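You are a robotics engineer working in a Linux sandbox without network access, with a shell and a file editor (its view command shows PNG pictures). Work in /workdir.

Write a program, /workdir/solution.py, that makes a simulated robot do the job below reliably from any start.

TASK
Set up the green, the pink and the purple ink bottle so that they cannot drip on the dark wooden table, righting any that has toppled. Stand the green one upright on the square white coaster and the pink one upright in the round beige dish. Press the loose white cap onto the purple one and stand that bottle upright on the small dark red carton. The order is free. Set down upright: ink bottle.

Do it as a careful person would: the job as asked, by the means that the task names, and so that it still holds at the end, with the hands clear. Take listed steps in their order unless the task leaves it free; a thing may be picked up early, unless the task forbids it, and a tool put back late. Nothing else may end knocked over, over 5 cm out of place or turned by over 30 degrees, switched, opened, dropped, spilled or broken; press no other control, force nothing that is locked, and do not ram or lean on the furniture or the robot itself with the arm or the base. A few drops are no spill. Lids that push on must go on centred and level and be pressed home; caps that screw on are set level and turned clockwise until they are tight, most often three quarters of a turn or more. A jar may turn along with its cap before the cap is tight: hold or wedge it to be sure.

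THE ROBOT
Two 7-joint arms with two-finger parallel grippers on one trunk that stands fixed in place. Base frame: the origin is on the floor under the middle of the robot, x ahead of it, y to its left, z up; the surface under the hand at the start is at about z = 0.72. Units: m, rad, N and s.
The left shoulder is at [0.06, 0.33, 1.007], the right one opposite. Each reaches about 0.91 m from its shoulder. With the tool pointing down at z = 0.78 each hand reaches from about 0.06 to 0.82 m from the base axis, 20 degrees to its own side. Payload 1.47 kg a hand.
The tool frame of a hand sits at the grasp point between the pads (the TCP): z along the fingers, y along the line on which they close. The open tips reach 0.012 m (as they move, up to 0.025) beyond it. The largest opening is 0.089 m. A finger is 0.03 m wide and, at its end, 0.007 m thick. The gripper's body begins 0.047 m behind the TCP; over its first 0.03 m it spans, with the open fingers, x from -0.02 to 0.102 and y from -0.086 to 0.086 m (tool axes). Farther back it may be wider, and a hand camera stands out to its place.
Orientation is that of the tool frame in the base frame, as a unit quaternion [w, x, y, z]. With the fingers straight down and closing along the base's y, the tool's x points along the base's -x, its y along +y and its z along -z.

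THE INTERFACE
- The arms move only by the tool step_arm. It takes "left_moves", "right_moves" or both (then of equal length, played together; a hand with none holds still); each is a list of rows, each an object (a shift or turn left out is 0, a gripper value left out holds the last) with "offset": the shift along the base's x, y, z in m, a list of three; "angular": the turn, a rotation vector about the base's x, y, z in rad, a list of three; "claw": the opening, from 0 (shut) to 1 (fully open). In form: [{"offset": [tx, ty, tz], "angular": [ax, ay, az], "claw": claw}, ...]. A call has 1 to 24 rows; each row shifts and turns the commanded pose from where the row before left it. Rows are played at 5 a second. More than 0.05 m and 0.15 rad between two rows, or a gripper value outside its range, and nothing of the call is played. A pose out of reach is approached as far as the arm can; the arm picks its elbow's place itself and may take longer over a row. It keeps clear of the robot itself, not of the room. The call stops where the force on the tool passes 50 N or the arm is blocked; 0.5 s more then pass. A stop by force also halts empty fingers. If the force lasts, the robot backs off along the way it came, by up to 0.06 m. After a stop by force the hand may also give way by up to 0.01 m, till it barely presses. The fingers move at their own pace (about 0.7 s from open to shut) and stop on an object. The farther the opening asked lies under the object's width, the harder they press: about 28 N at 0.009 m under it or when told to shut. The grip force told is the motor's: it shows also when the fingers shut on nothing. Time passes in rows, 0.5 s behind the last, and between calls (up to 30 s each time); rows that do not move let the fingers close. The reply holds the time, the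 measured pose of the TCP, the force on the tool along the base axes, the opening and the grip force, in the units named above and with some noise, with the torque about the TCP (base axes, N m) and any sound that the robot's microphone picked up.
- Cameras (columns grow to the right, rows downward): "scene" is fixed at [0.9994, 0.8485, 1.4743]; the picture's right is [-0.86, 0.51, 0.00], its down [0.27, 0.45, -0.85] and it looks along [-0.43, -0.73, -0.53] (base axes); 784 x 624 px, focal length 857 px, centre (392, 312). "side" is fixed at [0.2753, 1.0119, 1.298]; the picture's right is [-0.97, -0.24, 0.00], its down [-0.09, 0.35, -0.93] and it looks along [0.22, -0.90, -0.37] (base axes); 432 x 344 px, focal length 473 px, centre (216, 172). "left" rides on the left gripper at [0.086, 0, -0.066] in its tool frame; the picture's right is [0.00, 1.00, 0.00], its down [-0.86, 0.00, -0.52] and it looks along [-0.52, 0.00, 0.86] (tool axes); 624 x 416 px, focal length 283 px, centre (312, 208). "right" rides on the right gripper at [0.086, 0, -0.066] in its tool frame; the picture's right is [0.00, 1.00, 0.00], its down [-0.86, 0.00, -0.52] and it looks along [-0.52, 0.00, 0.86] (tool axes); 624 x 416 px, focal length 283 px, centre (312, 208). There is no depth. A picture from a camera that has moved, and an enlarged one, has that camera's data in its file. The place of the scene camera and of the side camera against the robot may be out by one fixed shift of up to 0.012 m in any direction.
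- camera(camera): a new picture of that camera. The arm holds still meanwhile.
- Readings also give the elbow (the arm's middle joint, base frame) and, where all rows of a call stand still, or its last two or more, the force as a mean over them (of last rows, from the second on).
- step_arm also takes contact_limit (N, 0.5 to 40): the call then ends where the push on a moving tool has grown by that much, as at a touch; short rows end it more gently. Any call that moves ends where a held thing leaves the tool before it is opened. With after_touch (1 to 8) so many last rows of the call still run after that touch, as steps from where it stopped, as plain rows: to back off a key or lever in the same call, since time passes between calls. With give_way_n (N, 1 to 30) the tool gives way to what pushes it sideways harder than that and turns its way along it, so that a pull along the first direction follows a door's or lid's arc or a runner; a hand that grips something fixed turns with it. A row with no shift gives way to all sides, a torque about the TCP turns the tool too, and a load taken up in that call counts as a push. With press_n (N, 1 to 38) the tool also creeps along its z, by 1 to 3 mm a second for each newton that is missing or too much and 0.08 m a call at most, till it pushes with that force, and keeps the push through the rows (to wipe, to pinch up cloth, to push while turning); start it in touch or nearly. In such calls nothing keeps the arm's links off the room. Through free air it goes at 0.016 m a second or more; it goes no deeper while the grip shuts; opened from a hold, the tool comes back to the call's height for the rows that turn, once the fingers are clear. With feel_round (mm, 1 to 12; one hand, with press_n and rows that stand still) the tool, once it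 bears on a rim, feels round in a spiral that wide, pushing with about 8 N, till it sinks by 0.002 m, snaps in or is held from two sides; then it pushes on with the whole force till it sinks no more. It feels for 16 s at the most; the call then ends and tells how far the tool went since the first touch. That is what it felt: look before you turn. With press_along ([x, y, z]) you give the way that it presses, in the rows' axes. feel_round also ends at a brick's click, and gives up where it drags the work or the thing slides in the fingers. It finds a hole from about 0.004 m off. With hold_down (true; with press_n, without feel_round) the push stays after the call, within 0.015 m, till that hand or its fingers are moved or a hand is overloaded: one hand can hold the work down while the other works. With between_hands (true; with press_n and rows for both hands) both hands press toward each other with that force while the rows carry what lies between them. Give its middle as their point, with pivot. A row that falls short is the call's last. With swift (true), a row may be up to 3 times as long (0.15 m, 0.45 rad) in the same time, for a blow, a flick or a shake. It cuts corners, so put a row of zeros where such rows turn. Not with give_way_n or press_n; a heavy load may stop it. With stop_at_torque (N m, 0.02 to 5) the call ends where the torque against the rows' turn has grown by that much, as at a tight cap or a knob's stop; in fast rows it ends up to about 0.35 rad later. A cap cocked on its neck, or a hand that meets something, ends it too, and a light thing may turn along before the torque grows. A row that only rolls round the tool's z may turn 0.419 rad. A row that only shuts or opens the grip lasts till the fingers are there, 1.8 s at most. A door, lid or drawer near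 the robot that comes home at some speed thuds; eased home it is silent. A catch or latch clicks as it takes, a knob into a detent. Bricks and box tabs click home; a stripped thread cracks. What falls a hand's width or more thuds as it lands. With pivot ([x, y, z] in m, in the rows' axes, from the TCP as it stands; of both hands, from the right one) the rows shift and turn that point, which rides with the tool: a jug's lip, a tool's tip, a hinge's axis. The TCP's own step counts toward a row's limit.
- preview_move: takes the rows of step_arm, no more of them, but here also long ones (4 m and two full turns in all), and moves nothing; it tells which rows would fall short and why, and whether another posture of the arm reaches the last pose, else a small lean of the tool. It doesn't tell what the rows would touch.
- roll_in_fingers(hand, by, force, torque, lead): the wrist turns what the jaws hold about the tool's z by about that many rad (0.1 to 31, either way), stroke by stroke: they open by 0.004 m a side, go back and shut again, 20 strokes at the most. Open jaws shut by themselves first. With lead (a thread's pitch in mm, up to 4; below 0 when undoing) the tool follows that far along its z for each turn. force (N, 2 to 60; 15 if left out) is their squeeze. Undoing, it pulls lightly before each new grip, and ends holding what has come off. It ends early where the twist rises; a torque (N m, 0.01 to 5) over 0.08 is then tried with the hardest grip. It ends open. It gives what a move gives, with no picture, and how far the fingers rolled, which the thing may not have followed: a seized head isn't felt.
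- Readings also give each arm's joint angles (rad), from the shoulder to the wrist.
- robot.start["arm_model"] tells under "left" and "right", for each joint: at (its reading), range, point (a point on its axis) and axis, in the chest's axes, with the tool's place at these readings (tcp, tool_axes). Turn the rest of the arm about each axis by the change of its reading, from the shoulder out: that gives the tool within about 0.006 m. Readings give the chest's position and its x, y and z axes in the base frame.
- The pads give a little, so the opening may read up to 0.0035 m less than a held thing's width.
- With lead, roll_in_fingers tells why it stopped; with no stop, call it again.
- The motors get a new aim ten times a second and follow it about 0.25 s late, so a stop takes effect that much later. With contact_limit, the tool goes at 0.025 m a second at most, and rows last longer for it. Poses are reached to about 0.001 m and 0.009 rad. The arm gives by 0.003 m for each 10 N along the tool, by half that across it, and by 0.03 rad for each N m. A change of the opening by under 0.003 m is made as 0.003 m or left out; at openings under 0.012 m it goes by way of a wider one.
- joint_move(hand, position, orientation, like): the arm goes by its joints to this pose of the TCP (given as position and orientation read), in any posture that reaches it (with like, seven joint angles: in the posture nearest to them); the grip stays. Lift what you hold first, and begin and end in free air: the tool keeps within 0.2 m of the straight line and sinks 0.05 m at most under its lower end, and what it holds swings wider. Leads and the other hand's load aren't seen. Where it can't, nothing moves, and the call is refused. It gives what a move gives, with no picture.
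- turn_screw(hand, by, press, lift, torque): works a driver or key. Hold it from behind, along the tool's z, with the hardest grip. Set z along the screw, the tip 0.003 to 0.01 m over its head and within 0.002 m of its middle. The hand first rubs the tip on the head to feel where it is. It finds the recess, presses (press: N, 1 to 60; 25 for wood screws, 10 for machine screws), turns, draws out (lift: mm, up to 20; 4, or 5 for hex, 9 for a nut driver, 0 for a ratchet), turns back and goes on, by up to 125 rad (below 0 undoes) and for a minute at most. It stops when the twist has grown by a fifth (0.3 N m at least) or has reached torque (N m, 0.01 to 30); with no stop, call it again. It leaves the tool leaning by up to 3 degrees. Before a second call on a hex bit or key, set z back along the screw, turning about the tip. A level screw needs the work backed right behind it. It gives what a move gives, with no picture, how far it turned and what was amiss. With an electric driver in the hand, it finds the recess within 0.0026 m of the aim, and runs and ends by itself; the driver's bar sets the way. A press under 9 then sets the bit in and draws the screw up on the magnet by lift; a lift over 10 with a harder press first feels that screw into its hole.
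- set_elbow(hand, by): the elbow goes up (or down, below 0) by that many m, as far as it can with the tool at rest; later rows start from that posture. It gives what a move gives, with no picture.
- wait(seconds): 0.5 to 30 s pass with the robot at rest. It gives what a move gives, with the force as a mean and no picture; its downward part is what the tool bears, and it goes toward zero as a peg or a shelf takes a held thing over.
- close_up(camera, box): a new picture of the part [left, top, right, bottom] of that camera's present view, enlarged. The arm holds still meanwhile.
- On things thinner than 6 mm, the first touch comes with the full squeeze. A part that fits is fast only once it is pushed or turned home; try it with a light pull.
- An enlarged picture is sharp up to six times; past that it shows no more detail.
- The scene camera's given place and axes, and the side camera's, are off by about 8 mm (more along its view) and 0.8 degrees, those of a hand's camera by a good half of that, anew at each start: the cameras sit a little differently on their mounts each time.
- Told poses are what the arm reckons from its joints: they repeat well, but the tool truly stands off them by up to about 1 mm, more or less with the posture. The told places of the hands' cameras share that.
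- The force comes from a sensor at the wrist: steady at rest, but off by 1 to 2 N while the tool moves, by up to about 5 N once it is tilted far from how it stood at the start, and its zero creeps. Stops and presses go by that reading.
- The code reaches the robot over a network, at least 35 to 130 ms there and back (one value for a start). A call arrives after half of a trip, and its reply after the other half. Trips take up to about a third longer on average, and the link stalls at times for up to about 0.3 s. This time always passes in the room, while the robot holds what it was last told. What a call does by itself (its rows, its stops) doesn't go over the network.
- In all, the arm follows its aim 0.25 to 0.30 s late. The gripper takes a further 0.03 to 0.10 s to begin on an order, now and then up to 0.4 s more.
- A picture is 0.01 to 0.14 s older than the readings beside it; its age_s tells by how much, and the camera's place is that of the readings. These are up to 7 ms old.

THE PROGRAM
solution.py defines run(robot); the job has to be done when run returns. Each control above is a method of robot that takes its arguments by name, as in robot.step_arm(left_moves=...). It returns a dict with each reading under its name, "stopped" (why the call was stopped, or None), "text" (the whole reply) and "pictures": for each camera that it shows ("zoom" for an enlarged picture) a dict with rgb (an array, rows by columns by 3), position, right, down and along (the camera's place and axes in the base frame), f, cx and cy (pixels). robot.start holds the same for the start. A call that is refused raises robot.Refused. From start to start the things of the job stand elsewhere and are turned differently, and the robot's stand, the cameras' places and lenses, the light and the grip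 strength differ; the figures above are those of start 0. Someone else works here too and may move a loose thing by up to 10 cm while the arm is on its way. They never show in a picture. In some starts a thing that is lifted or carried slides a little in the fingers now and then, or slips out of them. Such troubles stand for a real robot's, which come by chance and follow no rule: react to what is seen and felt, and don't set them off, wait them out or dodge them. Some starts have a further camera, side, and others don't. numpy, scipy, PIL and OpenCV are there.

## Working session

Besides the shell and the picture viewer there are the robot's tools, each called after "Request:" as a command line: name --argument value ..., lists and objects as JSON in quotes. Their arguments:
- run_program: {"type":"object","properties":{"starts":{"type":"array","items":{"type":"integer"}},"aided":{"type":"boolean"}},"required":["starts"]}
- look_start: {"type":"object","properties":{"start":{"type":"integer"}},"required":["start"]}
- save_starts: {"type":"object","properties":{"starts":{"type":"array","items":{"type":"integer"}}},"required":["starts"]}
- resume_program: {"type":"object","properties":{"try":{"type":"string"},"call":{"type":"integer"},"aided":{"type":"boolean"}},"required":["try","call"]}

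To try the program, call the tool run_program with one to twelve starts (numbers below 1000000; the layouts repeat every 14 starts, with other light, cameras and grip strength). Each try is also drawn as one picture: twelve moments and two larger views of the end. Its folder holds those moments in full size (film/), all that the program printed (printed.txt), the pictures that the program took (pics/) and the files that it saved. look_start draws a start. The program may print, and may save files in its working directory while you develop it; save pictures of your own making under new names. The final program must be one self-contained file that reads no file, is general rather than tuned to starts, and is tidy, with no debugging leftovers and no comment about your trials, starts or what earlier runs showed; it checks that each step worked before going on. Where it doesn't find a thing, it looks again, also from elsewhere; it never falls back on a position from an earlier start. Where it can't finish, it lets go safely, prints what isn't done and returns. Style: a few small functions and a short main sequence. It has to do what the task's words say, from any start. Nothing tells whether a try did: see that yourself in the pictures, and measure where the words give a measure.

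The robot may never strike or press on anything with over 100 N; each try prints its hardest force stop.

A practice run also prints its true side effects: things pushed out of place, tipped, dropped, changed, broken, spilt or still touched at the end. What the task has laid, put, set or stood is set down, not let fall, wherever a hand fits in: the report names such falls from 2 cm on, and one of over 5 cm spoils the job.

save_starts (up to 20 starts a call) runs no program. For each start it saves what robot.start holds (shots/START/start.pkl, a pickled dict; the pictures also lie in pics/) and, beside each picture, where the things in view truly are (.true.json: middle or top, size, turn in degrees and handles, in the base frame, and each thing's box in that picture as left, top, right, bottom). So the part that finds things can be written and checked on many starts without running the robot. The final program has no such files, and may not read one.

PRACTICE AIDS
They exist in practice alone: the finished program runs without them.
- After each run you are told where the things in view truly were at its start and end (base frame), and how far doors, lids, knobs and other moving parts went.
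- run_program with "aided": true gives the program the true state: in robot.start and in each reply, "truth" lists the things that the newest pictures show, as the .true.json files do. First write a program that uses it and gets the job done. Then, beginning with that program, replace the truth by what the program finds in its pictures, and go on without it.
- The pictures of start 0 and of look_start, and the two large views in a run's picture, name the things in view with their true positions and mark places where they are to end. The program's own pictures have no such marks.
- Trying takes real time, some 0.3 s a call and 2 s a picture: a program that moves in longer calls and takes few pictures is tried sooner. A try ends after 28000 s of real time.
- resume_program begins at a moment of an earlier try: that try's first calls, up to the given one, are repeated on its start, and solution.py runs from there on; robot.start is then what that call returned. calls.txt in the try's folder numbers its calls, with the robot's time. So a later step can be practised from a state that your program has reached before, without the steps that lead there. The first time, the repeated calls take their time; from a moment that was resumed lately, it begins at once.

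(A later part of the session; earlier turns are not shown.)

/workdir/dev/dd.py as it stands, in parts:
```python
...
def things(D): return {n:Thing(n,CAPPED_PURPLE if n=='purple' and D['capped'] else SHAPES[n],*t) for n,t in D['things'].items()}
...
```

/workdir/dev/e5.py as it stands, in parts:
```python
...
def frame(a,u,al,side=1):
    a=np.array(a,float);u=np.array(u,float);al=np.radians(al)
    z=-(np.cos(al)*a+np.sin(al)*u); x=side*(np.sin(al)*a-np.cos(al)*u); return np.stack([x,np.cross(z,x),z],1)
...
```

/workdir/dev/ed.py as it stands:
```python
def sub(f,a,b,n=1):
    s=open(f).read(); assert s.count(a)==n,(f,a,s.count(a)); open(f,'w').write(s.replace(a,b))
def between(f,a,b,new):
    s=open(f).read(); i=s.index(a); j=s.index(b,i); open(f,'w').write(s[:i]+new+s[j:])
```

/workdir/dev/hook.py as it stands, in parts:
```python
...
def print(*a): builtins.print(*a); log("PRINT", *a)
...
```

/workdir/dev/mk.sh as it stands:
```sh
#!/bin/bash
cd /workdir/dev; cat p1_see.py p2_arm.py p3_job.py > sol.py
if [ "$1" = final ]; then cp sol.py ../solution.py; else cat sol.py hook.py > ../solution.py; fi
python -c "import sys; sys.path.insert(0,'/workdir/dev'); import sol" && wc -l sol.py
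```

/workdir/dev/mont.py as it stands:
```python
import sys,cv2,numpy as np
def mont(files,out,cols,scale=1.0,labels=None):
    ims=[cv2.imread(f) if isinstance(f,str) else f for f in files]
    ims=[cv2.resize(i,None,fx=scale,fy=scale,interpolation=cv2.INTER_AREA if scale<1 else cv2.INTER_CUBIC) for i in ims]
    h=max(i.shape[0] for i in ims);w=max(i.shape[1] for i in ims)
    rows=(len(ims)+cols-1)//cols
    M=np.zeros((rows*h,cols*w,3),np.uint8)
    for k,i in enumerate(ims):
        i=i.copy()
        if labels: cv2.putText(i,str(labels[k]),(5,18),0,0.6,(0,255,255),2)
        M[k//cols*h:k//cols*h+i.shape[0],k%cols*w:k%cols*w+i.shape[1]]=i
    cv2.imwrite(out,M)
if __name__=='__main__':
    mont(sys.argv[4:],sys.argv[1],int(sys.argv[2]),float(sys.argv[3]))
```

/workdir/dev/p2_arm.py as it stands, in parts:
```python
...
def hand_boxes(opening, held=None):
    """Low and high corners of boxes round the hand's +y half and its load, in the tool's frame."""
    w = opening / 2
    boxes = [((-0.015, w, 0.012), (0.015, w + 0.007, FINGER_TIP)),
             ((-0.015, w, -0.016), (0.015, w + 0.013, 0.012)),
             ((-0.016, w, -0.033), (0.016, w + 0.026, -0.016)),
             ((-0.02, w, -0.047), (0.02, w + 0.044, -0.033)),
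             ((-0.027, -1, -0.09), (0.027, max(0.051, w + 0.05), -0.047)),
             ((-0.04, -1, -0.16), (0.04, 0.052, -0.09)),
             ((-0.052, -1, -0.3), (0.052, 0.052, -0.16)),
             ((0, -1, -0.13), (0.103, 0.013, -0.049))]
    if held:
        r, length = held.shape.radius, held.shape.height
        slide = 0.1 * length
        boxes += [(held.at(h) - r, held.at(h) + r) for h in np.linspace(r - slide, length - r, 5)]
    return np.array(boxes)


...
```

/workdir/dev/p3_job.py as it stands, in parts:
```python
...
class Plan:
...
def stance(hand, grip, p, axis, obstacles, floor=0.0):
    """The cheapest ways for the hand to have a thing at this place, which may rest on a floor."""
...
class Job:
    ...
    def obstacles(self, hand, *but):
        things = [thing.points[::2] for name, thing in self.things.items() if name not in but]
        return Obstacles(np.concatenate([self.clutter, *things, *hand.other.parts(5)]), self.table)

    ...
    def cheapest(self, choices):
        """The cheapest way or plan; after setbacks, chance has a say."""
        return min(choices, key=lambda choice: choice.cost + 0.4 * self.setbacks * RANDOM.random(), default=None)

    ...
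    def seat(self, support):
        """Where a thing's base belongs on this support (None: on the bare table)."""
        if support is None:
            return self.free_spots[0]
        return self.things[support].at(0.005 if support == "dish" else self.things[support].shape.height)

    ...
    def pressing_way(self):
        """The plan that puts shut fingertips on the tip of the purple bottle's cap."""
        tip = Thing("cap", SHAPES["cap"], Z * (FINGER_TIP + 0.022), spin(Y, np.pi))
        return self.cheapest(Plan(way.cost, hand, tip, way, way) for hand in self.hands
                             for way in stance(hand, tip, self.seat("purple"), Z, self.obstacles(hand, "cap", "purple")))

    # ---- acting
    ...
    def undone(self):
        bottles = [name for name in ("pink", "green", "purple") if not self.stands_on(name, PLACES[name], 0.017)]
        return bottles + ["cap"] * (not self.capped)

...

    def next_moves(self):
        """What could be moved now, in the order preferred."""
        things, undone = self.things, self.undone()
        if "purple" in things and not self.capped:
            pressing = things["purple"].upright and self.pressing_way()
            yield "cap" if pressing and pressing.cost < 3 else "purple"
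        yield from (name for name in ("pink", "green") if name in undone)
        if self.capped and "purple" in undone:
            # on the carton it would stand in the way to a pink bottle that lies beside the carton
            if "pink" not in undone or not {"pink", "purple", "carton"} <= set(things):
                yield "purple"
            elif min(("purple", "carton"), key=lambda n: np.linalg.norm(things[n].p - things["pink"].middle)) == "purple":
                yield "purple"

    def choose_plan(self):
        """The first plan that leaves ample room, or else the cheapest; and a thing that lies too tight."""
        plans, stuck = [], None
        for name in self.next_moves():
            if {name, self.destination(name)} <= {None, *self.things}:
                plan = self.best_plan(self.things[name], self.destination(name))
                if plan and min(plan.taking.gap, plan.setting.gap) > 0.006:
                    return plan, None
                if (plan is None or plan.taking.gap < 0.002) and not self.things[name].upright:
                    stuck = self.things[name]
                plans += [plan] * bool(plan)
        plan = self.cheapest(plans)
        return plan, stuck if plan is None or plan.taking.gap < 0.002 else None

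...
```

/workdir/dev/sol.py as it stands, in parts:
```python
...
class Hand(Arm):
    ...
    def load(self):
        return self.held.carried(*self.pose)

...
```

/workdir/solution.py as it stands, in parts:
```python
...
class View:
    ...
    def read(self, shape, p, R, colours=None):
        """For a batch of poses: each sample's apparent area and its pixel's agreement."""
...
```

```bash
cd /workdir/dev && cat > endcheck.py <<'E'
import sys,glob,json,cv2,numpy as np
from mont import mont
ims=[]
for d in sorted(glob.glob('../runs/%s_start*'%sys.argv[1])):
    f=sorted(glob.glob(d+'/pics/*_scene.png'))[-1]; im=cv2.imread(f); c=json.load(open(f[:-3]+'json'))
    R=np.column_stack([c['right'],c['down'],c['along']]); l=(np.array([.62,0,.79])-c['position'])@R; u,v=(l[:2]/l[2]*c['f']+[c['cx'],c['cy']]).astype(int)
    im=cv2.resize(im[max(v-115,0):v+115,max(u-170,0):u+170],(425,288),interpolation=cv2.INTER_CUBIC); cv2.putText(im,d.split('start')[1],(4,16),0,.55,(0,255,255),2); ims.append(im)
mont(ims,'m0.png',3)
E
python endcheck.py 023; for d in ../runs/023_*; do echo "${d##*start}: snaps $(grep -ci 'snap\|click' $d/log.txt) | $(grep 'cap on top' $d/log.txt | sed 's/.*off \(\[[^]]*\]\).*/\1/' | tr '\n' ' ') | $(grep END $d/log.txt)"; done; grep -h "  #.*joint" ../runs/023_*/log.txt | python -c "
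import sys,re
n=0
for l in sys.stdin:
    F=eval(re.search(r'F (\[.*?\])',l).group(1)); n+=1
    if max(map(abs,F))>4: print(l[:120].rstrip())
print(n)" | tail -15; grep -h -i "thud\|knock" ../runs/023_*/log.txt | cut -c1-230 | head
```

```text
240: snaps 1 | [0.1, -1.0, 0.0] [-0.2, -0.2, 0.0]  |  374.3 END real 838
241: snaps 1 | [-0.7, -0.5, 0.0] [-1.1, -0.1, 0.0]  |  388.9 END real 839
242: snaps 1 | [-0.8, 0.6, 0.0] [-0.9, -0.3, 0.0]  |  416.1 END real 864
243: snaps 1 | [-0.1, -0.7, 0.0] [0.1, -0.5, 0.0]  |  371.0 END real 815
244: snaps 1 | [-0.5, 0.2, 0.0] [-0.3, -0.2, 0.0]  |  377.4 END real 798
245: snaps 1 | [-0.1, -0.9, 0.0] [-0.3, -0.3, 0.0]  |  465.7 END real 957
246: snaps 1 | [-0.5, -0.8, 0.0] [-0.5, -0.6, 0.0]  |  660.9 END real 1259
247: snaps 1 | [-0.1, 1.2, 0.0] [0.6, -0.3, 0.0]  |  396.7 END real 869
249: snaps 1 | [0.3, -0.4, 0.0] [0.3, -0.4, 0.0]  |  397.9 END real 848
250: snaps 1 | [0.3, -0.9, 0.0] [0.3, -0.9, 0.0]  |  401.6 END real 855
251: snaps 1 | [-0.1, 0.5, 0.0] [-0.2, -0.8, 0.0]  |  482.3 END real 968
252: snaps 1 | [0.4, -0.1, 0.0] [0.3, 0.4, 0.0]  |  579.1 END real 1093
 177.7   #165 joint l 0 [0.571, 0.0242, 0.8854] F [4.5, -0.3, -0.8] w 0.0276 q [-0.5, 0.5, 1.1, 2.2, -2.2, 0.6, -1.8] dq
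 208.0   #200 joint l 0 [0.496, 0.1294, 0.9725] F [4.1, 0.2, 0.0] w 0.0484 q [-0.5, -0.3, 0.7, 2.4, -2.1, -0.1, -1.5] dq
 210.9   #201 joint l 0 [0.5091, 0.145, 1.0081] F [4.7, 0.3, -0.2] w 0.0484 q [-0.1, -0.4, 0.5, 2.5, -1.5, 0.2, -1.8] dq
 212.3   #202 joint l 0 [0.478, 0.1913, 0.9876] F [4.3, 0.6, 0.2] w 0.0484 q [0.2, -0.4, 0.2, 2.6, -1.0, 0.4, -2.1] dq 0
1504
 178.7   #173 joint r 0 [0.5703, -0.0248, 0.926] F [-0.4, -0.2, -0.4] w 0.0165 q [-0.7, 0.5, 1.1, 2.2, -1.3, 0.0, 0.0] dq 0.01 el [0.22, -0.4, 1.25] thud, thud stopped (right hand): the held thing left the tool; the commanded pose
```

View /workdir/dev/m0.png

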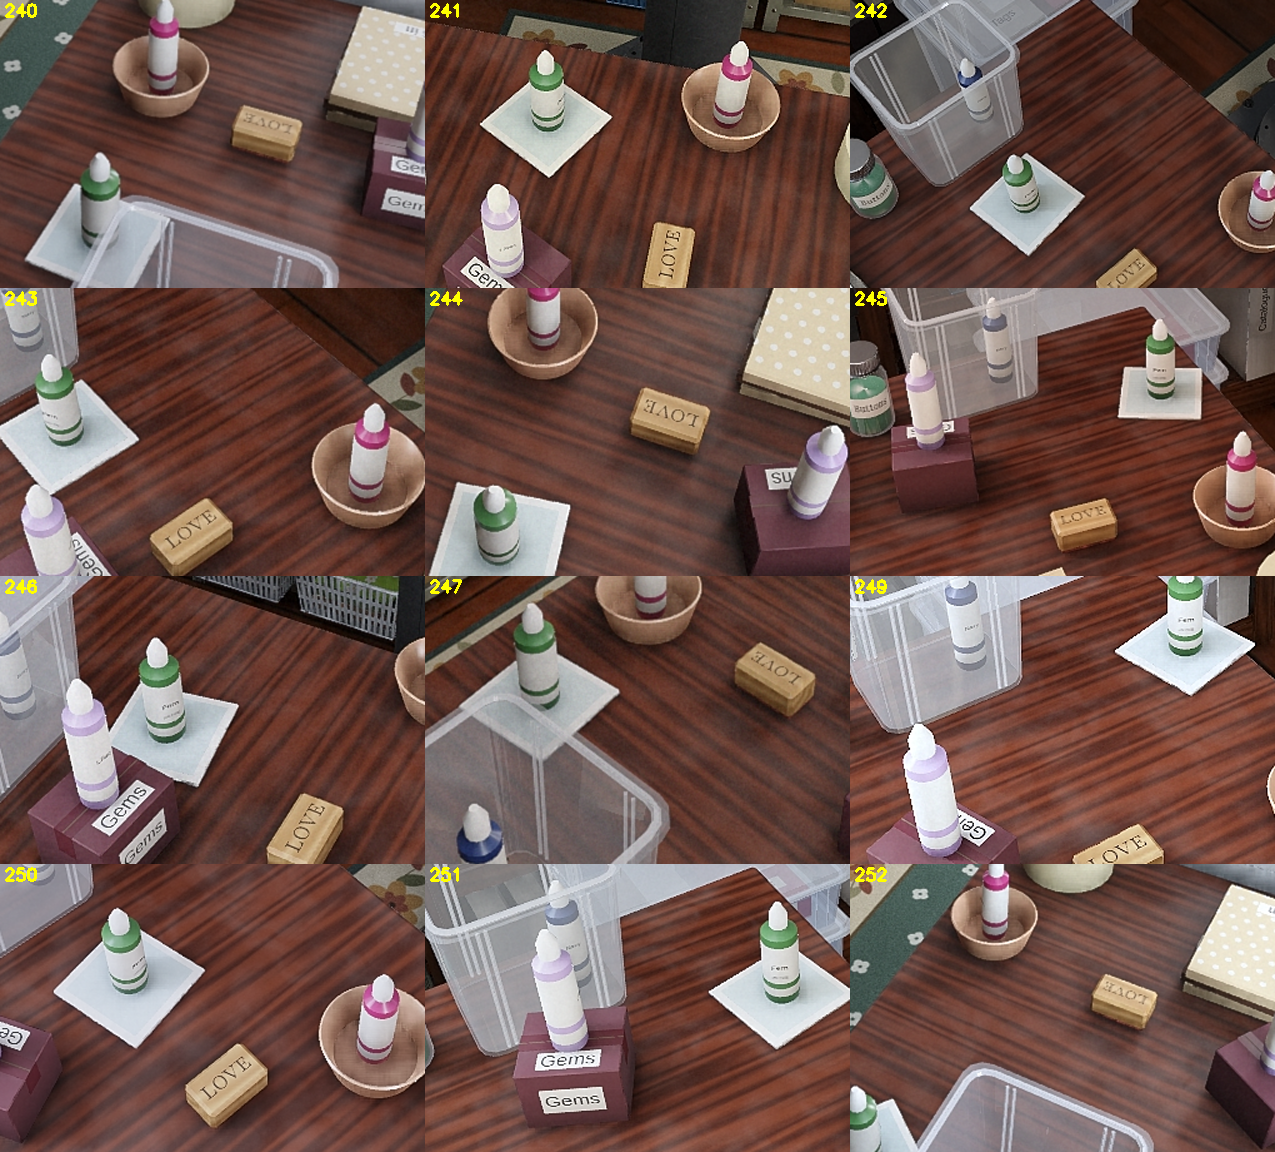

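```bash
cd /workdir/dev && python - <<'E'
from ed import *
P3='p3_job.py'
sub(P3,'''        return self.cheapest(Plan(way.cost, hand, tip, way, way) for hand in self.hands
                             for way in stance(hand, tip, self.seat("purple"), Z, self.obstacles(hand, "cap", "purple")))
''','''        neck = self.seat("purple")
        return self.cheapest(Plan(way.cost, hand, tip, way, way) for hand in self.hands
                             for way in stance(hand, tip, neck, Z, self.obstacles(hand, "cap", "purple")))
''')
between(P3,'''        if self.capped and "purple" in undone:''','''    def choose_plan''','''        if self.capped and "purple" in undone and not self.would_block_pink():
            yield "purple"

''')
sub(P3,'''    def next_moves(self):''','''    def would_block_pink(self):
        """Whether the purple bottle, on its carton, would stand nearer to the waiting pink one than now."""
        if "pink" not in self.undone() or not {"pink", "purple", "carton"} <= set(self.things):
            return False
        now, then = (np.linalg.norm(self.things[name].p - self.things["pink"].middle) for name in ("purple", "carton"))
        return then < now

    def next_moves(self):''')
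sub('p2_arm.py','''"""Low and high corners of boxes round the hand's +y half and its load, in the tool's frame."""''','''"""Low and high corners, in the tool's frame, of boxes round the hand's +y half and a load that may slide."""''')
E
./mk.sh final; awk 'length>120 {print FILENAME":"FNR": "length}' ../solution.py; grep -n "open(\|pickle\|truth\|log(" ../solution.py; grep -n "#" ../solution.py | grep -v "^[0-9]*: *# --"; python - <<'E'
import ast,re
s=open('/workdir/solution.py').read(); t=ast.parse(s)
names=[n.name for n in ast.walk(t) if isinstance(n,(ast.FunctionDef,ast.ClassDef))]+[x.id for n in t.body if isinstance(n,ast.Assign) for x in n.targets if isinstance(x,ast.Name)]
print('unused',[n for n in names if len(re.findall(r'\b'+n+r'\b',s))<2 and not n.startswith('__')])
print(sorted(((n.end_lineno-n.lineno+1,n.name) for n in ast.walk(t) if isinstance(n,ast.FunctionDef)),reverse=True)[:8])
E
sed -n '/def would_block_pink/,/def choose_plan/p' ../solution.py; for f in p1_see p2_arm p3_job; do cp $f.py $f.py.v9; done
```

```text
1342 sol.py
198:        log = np.log((cv2.GaussianBlur(self.rgb.astype(np.float32), (0, 0), 0.8) + 8) / np.float32(white + 8))
59:# Ranges of hue (degrees), chroma and lightness, in log colour against the camera's white.
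205:        maps = np.maximum(maps, -0.3 - 0.7 * np.maximum(maps[..., :1], 0))  # bare table speaks most against
413:    if name == "cap":  # standing or lying, it makes much the same blob
464:    for k in range(1, solid.shape[2]):  # only what rises from the table, with little overhang
648:        self.held = None  # the thing in the fingers, in the tool's frame
649:        self.engaged = None  # the opening that frees the fingers, while they are round a thing
847:# The left hand's survey: x, y, height over the table, heading, lean. It rests at the last one.
850:CAP_PLAY = 0.0016  # how far off centre the cap may sit to be pressed on
970:                continue  # with a bottle in it, it is as dark as the table
1012:        wall = replace(purple, shape=purple.shape[purple.shape.points[:, 2] < 0.0828])  # the cap hides some shoulder
unused ['run']
[(35, 'calibrate'), (29, 'press_cap'), (28, 'survey'), (27, 'set_down'), (26, 'ease_out'), (23, 'take'), (23, 'carve'), (22, 'run')]
    def would_block_pink(self):
        """Whether the purple bottle, on its carton, would stand nearer to the waiting pink one than now."""
        if "pink" not in self.undone() or not {"pink", "purple", "carton"} <= set(self.things):
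            return False
        now, then = (np.linalg.norm(self.things[name].p - self.things["pink"].middle) for name in ("purple", "carton"))
        return then < now

    def next_moves(self):
        """What could be moved now, in the order preferred."""
        things, undone = self.things, self.undone()
        if "purple" in things and not self.capped:
            pressing = things["purple"].upright and self.pressing_way()
            yield "cap" if pressing and pressing.cost < 3 else "purple"
        yield from (name for name in ("pink", "green") if name in undone)
        if self.capped and "purple" in undone and not self.would_block_pink():
            yield "purple"

    def choose_plan(self):
```

Request:
run_program --starts '[253,254,255,256,257,258,259,260,261,263,264,265]'

```text
start 253: the program ran to its end; ended at 394 s after 395 calls; force stops 0; side effects: none; picture: runs/024_start253/film.png
truly, at the start (base frame, m): ink refill middle [0.62, 0.097, 0.79], turned -180.0 degrees; coaster blank middle [0.521, -0.046, 0.722], turned 173.0 degrees; ink refill middle [0.676, 0.068, 0.78], turned -154.0 degrees; sorting dish middle [0.46, 0.137, 0.738], turned -121.0 degrees; ink refill middle [0.521, -0.208, 0.765], turned -134.0 degrees; gems carton middle [0.752, 0.049, 0.75], turned 148.0 degrees; ink refill cap middle [0.625, -0.2, 0.825], turned 180.0 degrees; storage box middle [0.66, -0.2, 0.795], turned 180.0 degrees; ink refill middle [0.625, -0.2, 0.769], turned 180.0 degrees; ink refill cap middle [0.62, 0.097, 0.841], turned -180.0 degrees; lid middle [0.785, -0.19, 0.814], turned 180.0 degrees; packing tape middle [0.495, 0.285, 0.744], turned 180.0 degrees; ink refill cap middle [0.53, 0.03, 0.731], turned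 180.0 degrees; button jar middle [0.785, -0.19, 0.769], turned 180.0 degrees; rubber stamp middle [0.64, 0.09, 0.735], turned 180.0 degrees; ink refill cap middle [0.721, 0.043, 0.802], turned -154.0 degrees
truly, at the end (base frame, m): ink refill middle [0.521, -0.047, 0.764], turned 165.0 degrees; coaster blank middle [0.521, -0.046, 0.722], turned 173.0 degrees; ink refill middle [0.461, 0.139, 0.77], turned -74.0 degrees; sorting dish middle [0.46, 0.137, 0.738], turned -121.0 degrees; ink refill middle [0.753, 0.049, 0.825], turned -104.0 degrees; gems carton middle [0.753, 0.048, 0.75], turned 148.0 degrees; ink refill cap middle [0.461, 0.139, 0.826], turned -74.0 degrees; ink refill cap middle [0.625, -0.2, 0.825], turned 180.0 degrees; packing tape middle [0.495, 0.285, 0.744], turned 180.0 degrees; ink refill middle [0.625, -0.2, 0.769], turned 180.0 degrees; ink refill cap middle [0.521, -0.047, 0.815], turned 165.0 degrees; storage box middle [0.66, -0.2, 0.795], turned 180.0 degrees; file folder middle [0.651, 0.591, 0.903], turned -133.0 degrees; file folder middle [0.651, 0.59, 0.897], turned -133.0 degrees; ring binder middle [0.649, 0.591, 0.869], turned -133.0 degrees; file folder middle [0.665, 0.595, 0.908], turned -133.0 degrees
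All three bottles stand in their places and the purple one is capped.

start 254: the program ran to its end; ended at 694 s after 607 calls; force stops 0; side effects: none; picture: runs/024_start254/film.png
truly, at the start (base frame, m): ink refill middle [0.62, 0.097, 0.79], turned -180.0 degrees; coaster blank middle [0.537, -0.076, 0.722], turned -3.0 degrees; ink refill middle [0.701, 0.034, 0.734], turned -127.0 degrees; sorting dish middle [0.521, 0.124, 0.738], turned -98.0 degrees; ink refill middle [0.531, -0.187, 0.765], turned -152.0 degrees; gems carton middle [0.778, 0.076, 0.75], turned 6.0 degrees; ink refill cap middle [0.62, 0.097, 0.841], turned -180.0 degrees; ink refill cap middle [0.625, -0.2, 0.825], turned 180.0 degrees; packing tape middle [0.495, 0.285, 0.744], turned 180.0 degrees; ink refill middle [0.625, -0.2, 0.769], turned 180.0 degrees; storage box middle [0.66, -0.2, 0.795], turned 180.0 degrees; ink refill cap middle [0.53, 0.03, 0.731], turned 180.0 degrees; rubber stamp middle [0.64, 0.09, 0.735], turned 180.0 degrees; lid middle [0.785, -0.19, 0.814], turned 180.0 degrees; paper pad middle [0.764, 0.219, 0.75], turned 179.0 degrees; paper pad middle [0.76, 0.223, 0.738], turned 178.0 degrees
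truly, at the end (base frame, m): ink refill middle [0.539, -0.076, 0.764], turned 150.0 degrees; coaster blank middle [0.537, -0.076, 0.722], turned -3.0 degrees; ink refill middle [0.522, 0.123, 0.77], turned 89.0 degrees; sorting dish middle [0.521, 0.124, 0.738], turned -98.0 degrees; ink refill middle [0.778, 0.074, 0.825], turned -139.0 degrees; gems carton middle [0.778, 0.076, 0.75], turned 6.0 degrees; ink refill cap middle [0.522, 0.123, 0.826], turned 89.0 degrees; ink refill cap middle [0.625, -0.2, 0.825], turned 180.0 degrees; packing tape middle [0.495, 0.285, 0.744], turned 180.0 degrees; ink refill cap middle [0.539, -0.076, 0.815], turned 150.0 degrees; ink refill middle [0.625, -0.2, 0.769], turned 180.0 degrees; storage box middle [0.66, -0.2, 0.795], turned 180.0 degrees; file folder middle [0.651, 0.591, 0.903], turned -133.0 degrees; file folder middle [0.651, 0.59, 0.897], turned -133.0 degrees; ring binder middle [0.649, 0.591, 0.869], turned -133.0 degrees; file folder middle [0.665, 0.595, 0.908], turned -133.0 degrees
Looking again: the pink left the fingers
Looking again: the pink left the fingers
Looking again: the pink left the fingers
All three bottles stand in their places and the purple one is capped.

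start 255: the program ran to its end; ended at 505 s after 467 calls; force stops 0; side effects: none; picture: runs/024_start255/film.png
truly, at the start (base frame, m): ink refill middle [0.67, 0.047, 0.79], turned -180.0 degrees; coaster blank middle [0.558, -0.106, 0.722], turned 62.0 degrees; ink refill middle [0.749, -0.026, 0.734], turned -105.0 degrees; sorting dish middle [0.514, 0.071, 0.738], turned 101.0 degrees; ink refill middle [0.483, -0.302, 0.765], turned 93.0 degrees; gems carton middle [0.746, -0.088, 0.75], turned 65.0 degrees; ink refill cap middle [0.67, 0.047, 0.841], turned -180.0 degrees; ink refill cap middle [0.675, -0.25, 0.825], turned 180.0 degrees; packing tape middle [0.545, 0.235, 0.744], turned 180.0 degrees; ink refill middle [0.675, -0.25, 0.769], turned 180.0 degrees; storage box middle [0.71, -0.25, 0.795], turned 180.0 degrees; ink refill cap middle [0.58, -0.02, 0.731], turned 180.0 degrees; rubber stamp middle [0.69, 0.04, 0.735], turned 180.0 degrees
truly, at the end (base frame, m): ink refill middle [0.609, -0.111, 0.764], turned 149.0 degrees; coaster blank middle [0.609, -0.112, 0.722], turned 62.0 degrees; ink refill middle [0.517, 0.07, 0.77], turned -60.0 degrees; sorting dish middle [0.514, 0.071, 0.738], turned 101.0 degrees; ink refill middle [0.747, -0.088, 0.825], turned 154.0 degrees; gems carton middle [0.746, -0.088, 0.75], turned 65.0 degrees; packing tape middle [0.545, 0.235, 0.744], turned 180.0 degrees; ink refill cap middle [0.675, -0.25, 0.825], turned 180.0 degrees; ink refill cap middle [0.517, 0.07, 0.826], turned -60.0 degrees; ink refill cap middle [0.609, -0.111, 0.815], turned 149.0 degrees; ink refill middle [0.675, -0.25, 0.769], turned 180.0 degrees; storage box middle [0.71, -0.25, 0.795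], turned 180.0 degrees; file folder middle [0.701, 0.541, 0.903], turned -133.0 degrees; file folder middle [0.701, 0.54, 0.897], turned -133.0 degrees; ring binder middle [0.699, 0.541, 0.869], turned -133.0 degrees; file folder middle [0.715, 0.545, 0.908], turned -133.0 degrees
Looking again: the coaster is not where it was
All three bottles stand in their places and the purple one is capped.

start 256: the program ran to its end; ended at 389 s after 418 calls; force stops 0; side effects: none; picture: runs/024_start256/film.png
truly, at the start (base frame, m): ink refill middle [0.62, 0.147, 0.79], turned -180.0 degrees; coaster blank middle [0.658, -0.016, 0.722], turned 9.0 degrees; ink refill middle [0.7, 0.076, 0.734], turned -100.0 degrees; sorting dish middle [0.479, 0.186, 0.738], turned 59.0 degrees; ink refill middle [0.437, -0.127, 0.765], turned -175.0 degrees; gems carton middle [0.791, 0.127, 0.75], turned 36.0 degrees; ink refill cap middle [0.62, 0.147, 0.841], turned -180.0 degrees; ink refill cap middle [0.625, -0.15, 0.825], turned 180.0 degrees; packing tape middle [0.495, 0.335, 0.744], turned 180.0 degrees; ink refill middle [0.625, -0.15, 0.769], turned 180.0 degrees; storage box middle [0.66, -0.15, 0.795], turned 180.0 degrees; ink refill cap middle [0.53, 0.08, 0.731], turned 180.0 degrees; rubber stamp middle [0.64, 0.14, 0.735], turned 180.0 degrees; lid middle [0.785, -0.14, 0.814], turned 180.0 degrees; paper pad middle [0.764, 0.269, 0.75], turned 179.0 degrees
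truly, at the end (base frame, m): ink refill middle [0.659, -0.016, 0.764], turned -179.0 degrees; coaster blank middle [0.658, -0.016, 0.722], turned 9.0 degrees; ink refill middle [0.479, 0.188, 0.77], turned -51.0 degrees; sorting dish middle [0.479, 0.186, 0.738], turned 59.0 degrees; ink refill middle [0.791, 0.126, 0.825], turned -145.0 degrees; gems carton middle [0.791, 0.127, 0.75], turned 36.0 degrees; ink refill cap middle [0.479, 0.188, 0.826], turned -51.0 degrees; packing tape middle [0.495, 0.335, 0.744], turned 180.0 degrees; ink refill cap middle [0.625, -0.15, 0.825], turned 180.0 degrees; ink refill middle [0.625, -0.15, 0.769], turned 180.0 degrees; storage box middle [0.66, -0.15, 0.795], turned 180.0 degrees; rubber stamp middle [0.64, 0.14, 0.735], turned 180.0 degrees; ink refill cap middle [0.659, -0.016, 0.815], turned -179.0 degrees; ink refill cap middle [0.791, 0.126, 0.881], turned -150.0 degrees; paper pad middle [0.764, 0.269, 0.75], turned 179.0 degrees; file folder middle [0.651, 0.641, 0.903], turned -133.0 degrees
truly, parts that move: clamp lamp power switch slides from 0 (shut) to 14 (open) mm: 0 at the start, 0 to 0 on the way, 0 at the end
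All three bottles stand in their places and the purple one is capped.

start 257: the program ran to its end; ended at 492 s after 429 calls; force stops 0; side effects: none; picture: runs/024_start257/film.png
truly, at the start (base frame, m): ink refill middle [0.67, 0.047, 0.79], turned -180.0 degrees; coaster blank middle [0.708, -0.128, 0.722], turned -179.0 degrees; ink refill middle [0.701, -0.017, 0.734], turned -123.0 degrees; sorting dish middle [0.54, 0.09, 0.738], turned 180.0 degrees; ink refill middle [0.572, -0.113, 0.765], turned -176.0 degrees; gems carton middle [0.799, 0.027, 0.75], turned -91.0 degrees; packing tape middle [0.545, 0.235, 0.744], turned 180.0 degrees; ink refill cap middle [0.67, 0.047, 0.841], turned -180.0 degrees; ink refill cap middle [0.675, -0.25, 0.825], turned 180.0 degrees; ink refill middle [0.675, -0.25, 0.769], turned 180.0 degrees; ink refill cap middle [0.58, -0.02, 0.731], turned 180.0 degrees; storage box middle [0.71, -0.25, 0.795], turned 180.0 degrees; rubber stamp middle [0.69, 0.04, 0.735], turned 180.0 degrees
truly, at the end (base frame, m): ink refill middle [0.709, -0.128, 0.764], turned 120.0 degrees; coaster blank middle [0.708, -0.128, 0.722], turned -179.0 degrees; ink refill middle [0.539, 0.094, 0.77], turned -20.0 degrees; sorting dish middle [0.54, 0.09, 0.738], turned 180.0 degrees; ink refill middle [0.8, 0.029, 0.825], turned 170.0 degrees; gems carton middle [0.799, 0.027, 0.75], turned -91.0 degrees; ink refill cap middle [0.539, 0.094, 0.826], turned -20.0 degrees; packing tape middle [0.545, 0.235, 0.744], turned 180.0 degrees; ink refill cap middle [0.675, -0.25, 0.825], turned 180.0 degrees; ink refill middle [0.675, -0.25, 0.769], turned 180.0 degrees; storage box middle [0.71, -0.25, 0.795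], turned 180.0 degrees; ink refill cap middle [0.709, -0.128, 0.815], turned 120.0 degrees; file folder middle [0.701, 0.541, 0.903], turned -133.0 degrees; file folder middle [0.701, 0.54, 0.897], turned -133.0 degrees; ring binder middle [0.699, 0.541, 0.869], turned -133.0 degrees; file folder middle [0.715, 0.545, 0.908], turned -133.0 degrees
Looking again: the green left the fingers
All three bottles stand in their places and the purple one is capped.

start 258: the program ran to its end; ended at 403 s after 370 calls; force stops 0; side effects: none; picture: runs/024_start258/film.png
truly, at the start (base frame, m): ink refill middle [0.62, 0.047, 0.79], turned -180.0 degrees; coaster blank middle [0.547, -0.108, 0.722], turned -82.0 degrees; ink refill middle [0.608, -0.055, 0.734], turned -122.0 degrees; sorting dish middle [0.509, 0.086, 0.738], turned 2.0 degrees; ink refill middle [0.476, -0.019, 0.765], turned 158.0 degrees; gems carton middle [0.759, -0.016, 0.75], turned -156.0 degrees; ink refill cap middle [0.62, 0.047, 0.841], turned -180.0 degrees; packing tape middle [0.495, 0.235, 0.744], turned 180.0 degrees; ink refill cap middle [0.625, -0.25, 0.825], turned 180.0 degrees; ink refill cap middle [0.53, -0.02, 0.731], turned 180.0 degrees; ink refill middle [0.625, -0.25, 0.769], turned 180.0 degrees; storage box middle [0.66, -0.25, 0.795], turned 180.0 degrees; rubber stamp middle [0.64, 0.04, 0.735], turned 180.0 degrees; ink refill cap middle [0.655, -0.085, 0.734], turned -122.0 degrees; paper pad middle [0.764, 0.169, 0.75], turned 179.0 degrees; paper pad middle [0.76, 0.173, 0.738], turned 178.0 degrees
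truly, at the end (base frame, m): ink refill middle [0.548, -0.108, 0.764], turned 150.0 degrees; coaster blank middle [0.546, -0.109, 0.722], turned -82.0 degrees; ink refill middle [0.512, 0.087, 0.77], turned -50.0 degrees; sorting dish middle [0.509, 0.086, 0.738], turned 2.0 degrees; ink refill middle [0.759, -0.016, 0.825], turned 143.0 degrees; gems carton middle [0.759, -0.016, 0.75], turned -156.0 degrees; ink refill cap middle [0.625, -0.25, 0.825], turned 180.0 degrees; packing tape middle [0.495, 0.235, 0.744], turned 180.0 degrees; ink refill cap middle [0.512, 0.087, 0.826], turned -50.0 degrees; ink refill cap middle [0.548, -0.108, 0.815], turned 150.0 degrees; ink refill middle [0.625, -0.25, 0.769], turned 180.0 degrees; storage box middle [0.66, -0.25, 0.795], turned 180.0 degrees; file folder middle [0.651, 0.541, 0.903], turned -133.0 degrees; file folder middle [0.651, 0.54, 0.897], turned -133.0 degrees; ring binder middle [0.649, 0.541, 0.869], turned -133.0 degrees; file folder middle [0.665, 0.545, 0.908], turned -133.0 degrees
All three bottles stand in their places and the purple one is capped.

start 259: the program ran to its end; ended at 430 s after 416 calls; force stops 0; side effects: none; picture: runs/024_start259/film.png
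truly, at the start (base frame, m): ink refill middle [0.62, 0.097, 0.79], turned -180.0 degrees; coaster blank middle [0.467, -0.085, 0.722], turned 61.0 degrees; ink refill middle [0.697, 0.007, 0.734], turned 83.0 degrees; sorting dish middle [0.49, 0.14, 0.738], turned 180.0 degrees; ink refill middle [0.551, -0.198, 0.765], turned 83.0 degrees; gems carton middle [0.747, -0.055, 0.75], turned -15.0 degrees; ink refill cap middle [0.625, -0.2, 0.825], turned 180.0 degrees; storage box middle [0.66, -0.2, 0.795], turned 180.0 degrees; ink refill middle [0.625, -0.2, 0.769], turned 180.0 degrees; lid middle [0.785, -0.19, 0.814], turned 180.0 degrees; ink refill cap middle [0.62, 0.097, 0.841], turned -180.0 degrees; button jar middle [0.785, -0.19, 0.769], turned 180.0 degrees; ink refill cap middle [0.53, 0.03, 0.731], turned 180.0 degrees; packing tape middle [0.495, 0.285, 0.744], turned 180.0 degrees; rubber stamp middle [0.64, 0.09, 0.735], turned 180.0 degrees; idea book middle [0.865, -0.52, 0.829], turned 180.0 degrees
truly, at the end (base frame, m): ink refill middle [0.467, -0.084, 0.764], turned 150.0 degrees; coaster blank middle [0.467, -0.085, 0.722], turned 61.0 degrees; ink refill middle [0.49, 0.14, 0.77], turned 86.0 degrees; sorting dish middle [0.49, 0.14, 0.738], turned 180.0 degrees; ink refill middle [0.747, -0.055, 0.825], turned 69.0 degrees; gems carton middle [0.747, -0.055, 0.75], turned -15.0 degrees; ink refill cap middle [0.49, 0.14, 0.826], turned 86.0 degrees; ink refill cap middle [0.625, -0.2, 0.825], turned 180.0 degrees; packing tape middle [0.495, 0.285, 0.744], turned 180.0 degrees; ink refill cap middle [0.467, -0.084, 0.815], turned 150.0 degrees; ink refill middle [0.625, -0.2, 0.769], turned 180.0 degrees; storage box middle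 [0.66, -0.2, 0.795], turned 180.0 degrees; file folder middle [0.651, 0.591, 0.903], turned -133.0 degrees; file folder middle [0.651, 0.59, 0.897], turned -133.0 degrees; ring binder middle [0.649, 0.591, 0.869], turned -133.0 degrees; file folder middle [0.665, 0.595, 0.908], turned -133.0 degrees
All three bottles stand in their places and the purple one is capped.

start 260: the program ran to its end; ended at 509 s after 475 calls; force stops 0; side effects: none; picture: runs/024_start260/film.png
truly, at the start (base frame, m): ink refill middle [0.62, 0.097, 0.79], turned -180.0 degrees; coaster blank middle [0.587, -0.071, 0.722], turned -80.0 degrees; ink refill middle [0.697, 0.007, 0.734], turned 85.0 degrees; sorting dish middle [0.44, 0.128, 0.738], turned -103.0 degrees; ink refill middle [0.434, -0.163, 0.765], turned 154.0 degrees; gems carton middle [0.703, -0.043, 0.75], turned 175.0 degrees; file folder middle [0.651, 0.591, 0.903], turned -133.0 degrees; file folder middle [0.651, 0.59, 0.897], turned -133.0 degrees; file folder middle [0.665, 0.595, 0.908], turned -133.0 degrees; file folder middle [0.675, 0.599, 0.913], turned -133.0 degrees; ring binder middle [0.649, 0.591, 0.869], turned -133.0 degrees; ink refill cap middle [0.625, -0.2, 0.825], turned 180.0 degrees; paper pad middle [0.645, 0.585, 0.789], turned -178.0 degrees; wire tray middle [0.645, 0.585, 0.79], turned 180.0 degrees; paper pad middle [0.645, 0.585, 0.773], turned 180.0 degrees; ink refill middle [0.625, -0.2, 0.769], turned 180.0 degrees
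truly, at the end (base frame, m): ink refill middle [0.588, -0.071, 0.764], turned 165.0 degrees; coaster blank middle [0.587, -0.071, 0.722], turned -80.0 degrees; ink refill middle [0.44, 0.127, 0.77], turned 27.0 degrees; sorting dish middle [0.44, 0.128, 0.738], turned -103.0 degrees; ink refill middle [0.703, -0.043, 0.825], turned -177.0 degrees; gems carton middle [0.703, -0.043, 0.75], turned 175.0 degrees; ink refill cap middle [0.44, 0.127, 0.826], turned 27.0 degrees; ink refill cap middle [0.625, -0.2, 0.825], turned 180.0 degrees; packing tape middle [0.495, 0.285, 0.744], turned 180.0 degrees; ink refill middle [0.625, -0.2, 0.769], turned 180.0 degrees; storage box middle [0.66, -0.2, 0.795], turned 180.0 degrees; ink refill cap middle [0.588, -0.071, 0.815], turned 165.0 degrees; file folder middle [0.651, 0.591, 0.903], turned -133.0 degrees; ink refill cap middle [0.703, -0.043, 0.881], turned -151.0 degrees; file folder middle [0.651, 0.59, 0.897], turned -133.0 degrees; ring binder middle [0.649, 0.591, 0.869], turned -133.0 degrees
All three bottles stand in their places and the purple one is capped.

start 261: the program ran to its end; ended at 406 s after 394 calls; force stops 0; side effects: none; picture: runs/024_start261/film.png
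truly, at the start (base frame, m): ink refill middle [0.62, 0.147, 0.79], turned -180.0 degrees; coaster blank middle [0.5, 0.002, 0.722], turned -85.0 degrees; ink refill middle [0.684, 0.064, 0.734], turned 76.0 degrees; sorting dish middle [0.469, 0.19, 0.738], turned -32.0 degrees; ink refill middle [0.574, 0.016, 0.765], turned 3.0 degrees; gems carton middle [0.801, 0.089, 0.75], turned 92.0 degrees; ink refill cap middle [0.625, -0.15, 0.825], turned 180.0 degrees; storage box middle [0.66, -0.15, 0.795], turned 180.0 degrees; ink refill middle [0.625, -0.15, 0.769], turned 180.0 degrees; ink refill cap middle [0.62, 0.148, 0.841], turned -180.0 degrees; packing tape middle [0.495, 0.335, 0.744], turned 180.0 degrees; lid middle [0.785, -0.14, 0.814], turned 180.0 degrees; ink refill cap middle [0.53, 0.08, 0.731], turned 180.0 degrees; button jar middle [0.785, -0.14, 0.769], turned -180.0 degrees; rubber stamp middle [0.64, 0.14, 0.735], turned 180.0 degrees; ink refill cap middle [0.739, 0.05, 0.734], turned 76.0 degrees
truly, at the end (base frame, m): ink refill middle [0.501, 0.001, 0.764], turned -150.0 degrees; coaster blank middle [0.5, 0.002, 0.722], turned -85.0 degrees; ink refill middle [0.469, 0.188, 0.77], turned 10.0 degrees; sorting dish middle [0.469, 0.19, 0.738], turned -32.0 degrees; ink refill middle [0.8, 0.09, 0.825], turned 48.0 degrees; gems carton middle [0.801, 0.089, 0.75], turned 92.0 degrees; ink refill cap middle [0.469, 0.188, 0.826], turned 10.0 degrees; packing tape middle [0.495, 0.335, 0.744], turned 180.0 degrees; ink refill cap middle [0.625, -0.15, 0.825], turned 180.0 degrees; ink refill middle [0.625, -0.15, 0.769], turned 180.0 degrees; storage box middle [0.66, -0.15, 0.795], turned 180.0 degrees; ink refill cap middle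 [0.501, 0.001, 0.815], turned -150.0 degrees; rubber stamp middle [0.64, 0.14, 0.735], turned -180.0 degrees; paper pad middle [0.764, 0.27, 0.75], turned 179.0 degrees; file folder middle [0.651, 0.641, 0.903], turned -133.0 degrees; lid middle [0.785, -0.14, 0.814], turned 180.0 degrees
truly, parts that move: clamp lamp power switch slides from 0 (shut) to 14 (open) mm: 0 at the start, 0 to 0 on the way, 0 at the end
All three bottles stand in their places and the purple one is capped.

start 263: the program ran to its end; ended at 420 s after 396 calls; force stops 0; side effects: none; picture: runs/024_start263/film.png
truly, at the start (base frame, m): ink refill middle [0.62, 0.097, 0.79], turned -180.0 degrees; coaster blank middle [0.447, -0.107, 0.722], turned 106.0 degrees; ink refill middle [0.607, 0.006, 0.734], turned 67.0 degrees; sorting dish middle [0.474, 0.132, 0.738], turned -1.0 degrees; ink refill middle [0.614, -0.035, 0.765], turned -86.0 degrees; gems carton middle [0.751, 0.034, 0.75], turned -68.0 degrees; ink refill cap middle [0.625, -0.2, 0.825], turned 180.0 degrees; ink refill cap middle [0.62, 0.097, 0.841], turned -180.0 degrees; packing tape middle [0.495, 0.285, 0.744], turned 180.0 degrees; ink refill middle [0.625, -0.2, 0.769], turned 180.0 degrees; storage box middle [0.66, -0.2, 0.795], turned 180.0 degrees; ink refill cap middle [0.53, 0.03, 0.731], turned 180.0 degrees; ink refill cap middle [0.659, -0.016, 0.734], turned 67.0 degrees; lid middle [0.785, -0.19, 0.814], turned 180.0 degrees; rubber stamp middle [0.64, 0.09, 0.735], turned 180.0 degrees
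truly, at the end (base frame, m): ink refill middle [0.447, -0.106, 0.764], turned 165.0 degrees; coaster blank middle [0.447, -0.107, 0.722], turned 106.0 degrees; ink refill middle [0.475, 0.133, 0.77], turned -144.0 degrees; sorting dish middle [0.474, 0.132, 0.738], turned -1.0 degrees; ink refill middle [0.75, 0.034, 0.825], turned -58.0 degrees; gems carton middle [0.751, 0.034, 0.75], turned -68.0 degrees; ink refill cap middle [0.475, 0.133, 0.826], turned -144.0 degrees; ink refill cap middle [0.447, -0.106, 0.815], turned 165.0 degrees; ink refill cap middle [0.625, -0.2, 0.825], turned 180.0 degrees; packing tape middle [0.495, 0.285, 0.744], turned 180.0 degrees; ink refill middle [0.625, -0.2, 0.769], turned 180.0 degrees; storage box middle [0.66, -0.2, 0.795], turned 180.0 degrees; file folder middle [0.651, 0.591, 0.903], turned -133.0 degrees; file folder middle [0.651, 0.59, 0.897], turned -133.0 degrees; ring binder middle [0.649, 0.591, 0.869], turned -133.0 degrees; file folder middle [0.665, 0.595, 0.908], turned -133.0 degrees
All three bottles stand in their places and the purple one is capped.

start 264: the program ran to its end; ended at 419 s after 397 calls; force stops 0; side effects: none; picture: runs/024_start264/film.png
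truly, at the start (base frame, m): ink refill middle [0.62, 0.047, 0.79], turned -180.0 degrees; coaster blank middle [0.634, -0.099, 0.722], turned -78.0 degrees; ink refill middle [0.698, -0.037, 0.734], turned 81.0 degrees; sorting dish middle [0.526, 0.097, 0.738], turned -46.0 degrees; ink refill middle [0.477, -0.126, 0.765], turned -19.0 degrees; gems carton middle [0.775, -0.089, 0.75], turned -63.0 degrees; ink refill cap middle [0.62, 0.047, 0.841], turned -180.0 degrees; packing tape middle [0.495, 0.235, 0.744], turned 180.0 degrees; ink refill cap middle [0.625, -0.25, 0.825], turned 180.0 degrees; ink refill cap middle [0.53, -0.02, 0.731], turned 180.0 degrees; rubber stamp middle [0.64, 0.04, 0.735], turned 180.0 degrees; ink refill middle [0.625, -0.25, 0.769], turned 180.0 degrees; storage box middle [0.66, -0.25, 0.795], turned 180.0 degrees; paper pad middle [0.764, 0.169, 0.75], turned 179.0 degrees; paper pad middle [0.76, 0.173, 0.738], turned 178.0 degrees; paper pad middle [0.762, 0.173, 0.726], turned -180.0 degrees
truly, at the end (base frame, m): ink refill middle [0.635, -0.099, 0.764], turned -180.0 degrees; coaster blank middle [0.634, -0.099, 0.722], turned -78.0 degrees; ink refill middle [0.526, 0.097, 0.77], turned 5.0 degrees; sorting dish middle [0.526, 0.097, 0.738], turned -46.0 degrees; ink refill middle [0.774, -0.089, 0.825], turned -20.0 degrees; gems carton middle [0.775, -0.09, 0.75], turned -63.0 degrees; ink refill cap middle [0.625, -0.25, 0.825], turned 180.0 degrees; ink refill cap middle [0.526, 0.097, 0.826], turned 5.0 degrees; packing tape middle [0.495, 0.235, 0.744], turned 180.0 degrees; ink refill middle [0.625, -0.25, 0.769], turned 180.0 degrees; storage box middle [0.66, -0.25, 0.795], turned 180.0 degrees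; ink refill cap middle [0.635, -0.099, 0.815], turned -180.0 degrees; file folder middle [0.651, 0.541, 0.903], turned -133.0 degrees; file folder middle [0.651, 0.54, 0.897], turned -133.0 degrees; ring binder middle [0.649, 0.541, 0.869], turned -133.0 degrees; file folder middle [0.665, 0.545, 0.908], turned -133.0 degrees
All three bottles stand in their places and the purple one is capped.

start 265: the program ran to its end; ended at 491 s after 460 calls; force stops 0; side effects: none; picture: runs/024_start265/film.png
truly, at the start (base frame, m): ink refill middle [0.62, 0.147, 0.79], turned -180.0 degrees; coaster blank middle [0.476, -0.031, 0.722], turned 10.0 degrees; ink refill middle [0.694, 0.039, 0.734], turned 80.0 degrees; sorting dish middle [0.477, 0.172, 0.738], turned -55.0 degrees; ink refill middle [0.44, -0.152, 0.765], turned -136.0 degrees; gems carton middle [0.669, -0.024, 0.75], turned 152.0 degrees; ink refill cap middle [0.62, 0.147, 0.841], turned -180.0 degrees; packing tape middle [0.495, 0.335, 0.744], turned 180.0 degrees; ink refill cap middle [0.625, -0.15, 0.825], turned 180.0 degrees; ink refill middle [0.625, -0.15, 0.769], turned 180.0 degrees; storage box middle [0.66, -0.15, 0.795], turned 180.0 degrees; paper pad middle [0.764, 0.269, 0.75], turned 179.0 degrees; rubber stamp middle [0.64, 0.14, 0.735], turned 180.0 degrees; paper pad middle [0.76, 0.273, 0.738], turned 178.0 degrees; paper pad middle [0.762, 0.273, 0.726], turned -180.0 degrees; file folder middle [0.651, 0.641, 0.903], turned -133.0 degrees
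truly, at the end (base frame, m): ink refill middle [0.476, -0.029, 0.764], turned 165.0 degrees; coaster blank middle [0.476, -0.031, 0.722], turned 10.0 degrees; ink refill middle [0.48, 0.177, 0.77], turned 169.0 degrees; sorting dish middle [0.477, 0.172, 0.738], turned -55.0 degrees; ink refill middle [0.669, -0.025, 0.825], turned -102.0 degrees; gems carton middle [0.669, -0.024, 0.75], turned 152.0 degrees; ink refill cap middle [0.48, 0.177, 0.826], turned 169.0 degrees; packing tape middle [0.495, 0.335, 0.744], turned 180.0 degrees; ink refill cap middle [0.625, -0.15, 0.825], turned 180.0 degrees; ink refill cap middle [0.476, -0.029, 0.815], turned 165.0 degrees; ink refill middle [0.625, -0.15, 0.769], turned 180.0 degrees; storage box middle [0.66, -0.15, 0.795], turned 180.0 degrees; ink refill cap middle [0.669, -0.025, 0.881], turned -130.0 degrees; rubber stamp middle [0.64, 0.14, 0.735], turned 180.0 degrees; paper pad middle [0.764, 0.269, 0.75], turned 179.0 degrees; lid middle [0.785, -0.14, 0.814], turned 180.0 degrees
All three bottles stand in their places and the purple one is capped.
```

```bash
cd /workdir; ls; ls dev | head -80; cat dev/endcheck.py; wc -l solution.py; md5sum solution.py
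```

```text
dev
pics
runs
shots
solution.py
start0
base.py
cal0.py
cal1.py
cal2.py
cal3.py
cal4.py
cal5.py
cal6.py
cal7.py
caphover.pkl
col0.py
col1.py
col2.py
coldata.pkl
dd.py
drill.py
e1.py
e2.py
e3.py
e30.py
e31.py
e32.py
e33.py
e34.py
e35.py
e4.py
e5.py
ed.py
endcheck.py
fk.py
grid.py
hook.py
k1.py
k2.py
lg.sh
list20.txt
m0.png
m1.png
m2.png
matches.pkl
mk.sh
mont.py
o1.txt
o2.txt
p1_see.py
p1_see.py.v5
p1_see.py.v6
p1_see.py.v7
p1_see.py.v8
p1_see.py.v9
p1_see.v1
p1_see.v3
p1_see.v4
p2_act.py
p2_act.v1
p2_act.v2
p2_arm.py
p2_arm.py.v5
p2_arm.py.v6
p2_arm.py.v7
p2_arm.py.v8
p2_arm.py.v9
p2_arm.v3
p2_arm.v4
p3_job.py
p3_job.py.v5
p3_job.py.v6
p3_job.py.v7
p3_job.py.v7pre
p3_job.py.v8
p3_job.py.v9
p3_job.v3
p3_job.v4
q1.py
q10.py
q11.py
q12.py
q13.py
q14.py
q2.py
import sys,glob,json,cv2,numpy as np
from mont import mont
ims=[]
for d in sorted(glob.glob('../runs/%s_start*'%sys.argv[1])):
    f=sorted(glob.glob(d+'/pics/*_scene.png'))[-1]; im=cv2.imread(f); c=json.load(open(f[:-3]+'json'))
    R=np.column_stack([c['right'],c['down'],c['along']]); l=(np.array([.62,0,.79])-c['position'])@R; u,v=(l[:2]/l[2]*c['f']+[c['cx'],c['cy']]).astype(int)
    im=cv2.resize(im[max(v-115,0):v+115,max(u-170,0):u+170],(425,288),interpolation=cv2.INTER_CUBIC); cv2.putText(im,d.split('start')[1],(4,16),0,.55,(0,255,255),2); ims.append(im)
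mont(ims,'m0.png',3)
1342 solution.py
d663a05b2a758546ac1608fcf08018f1  solution.py
```

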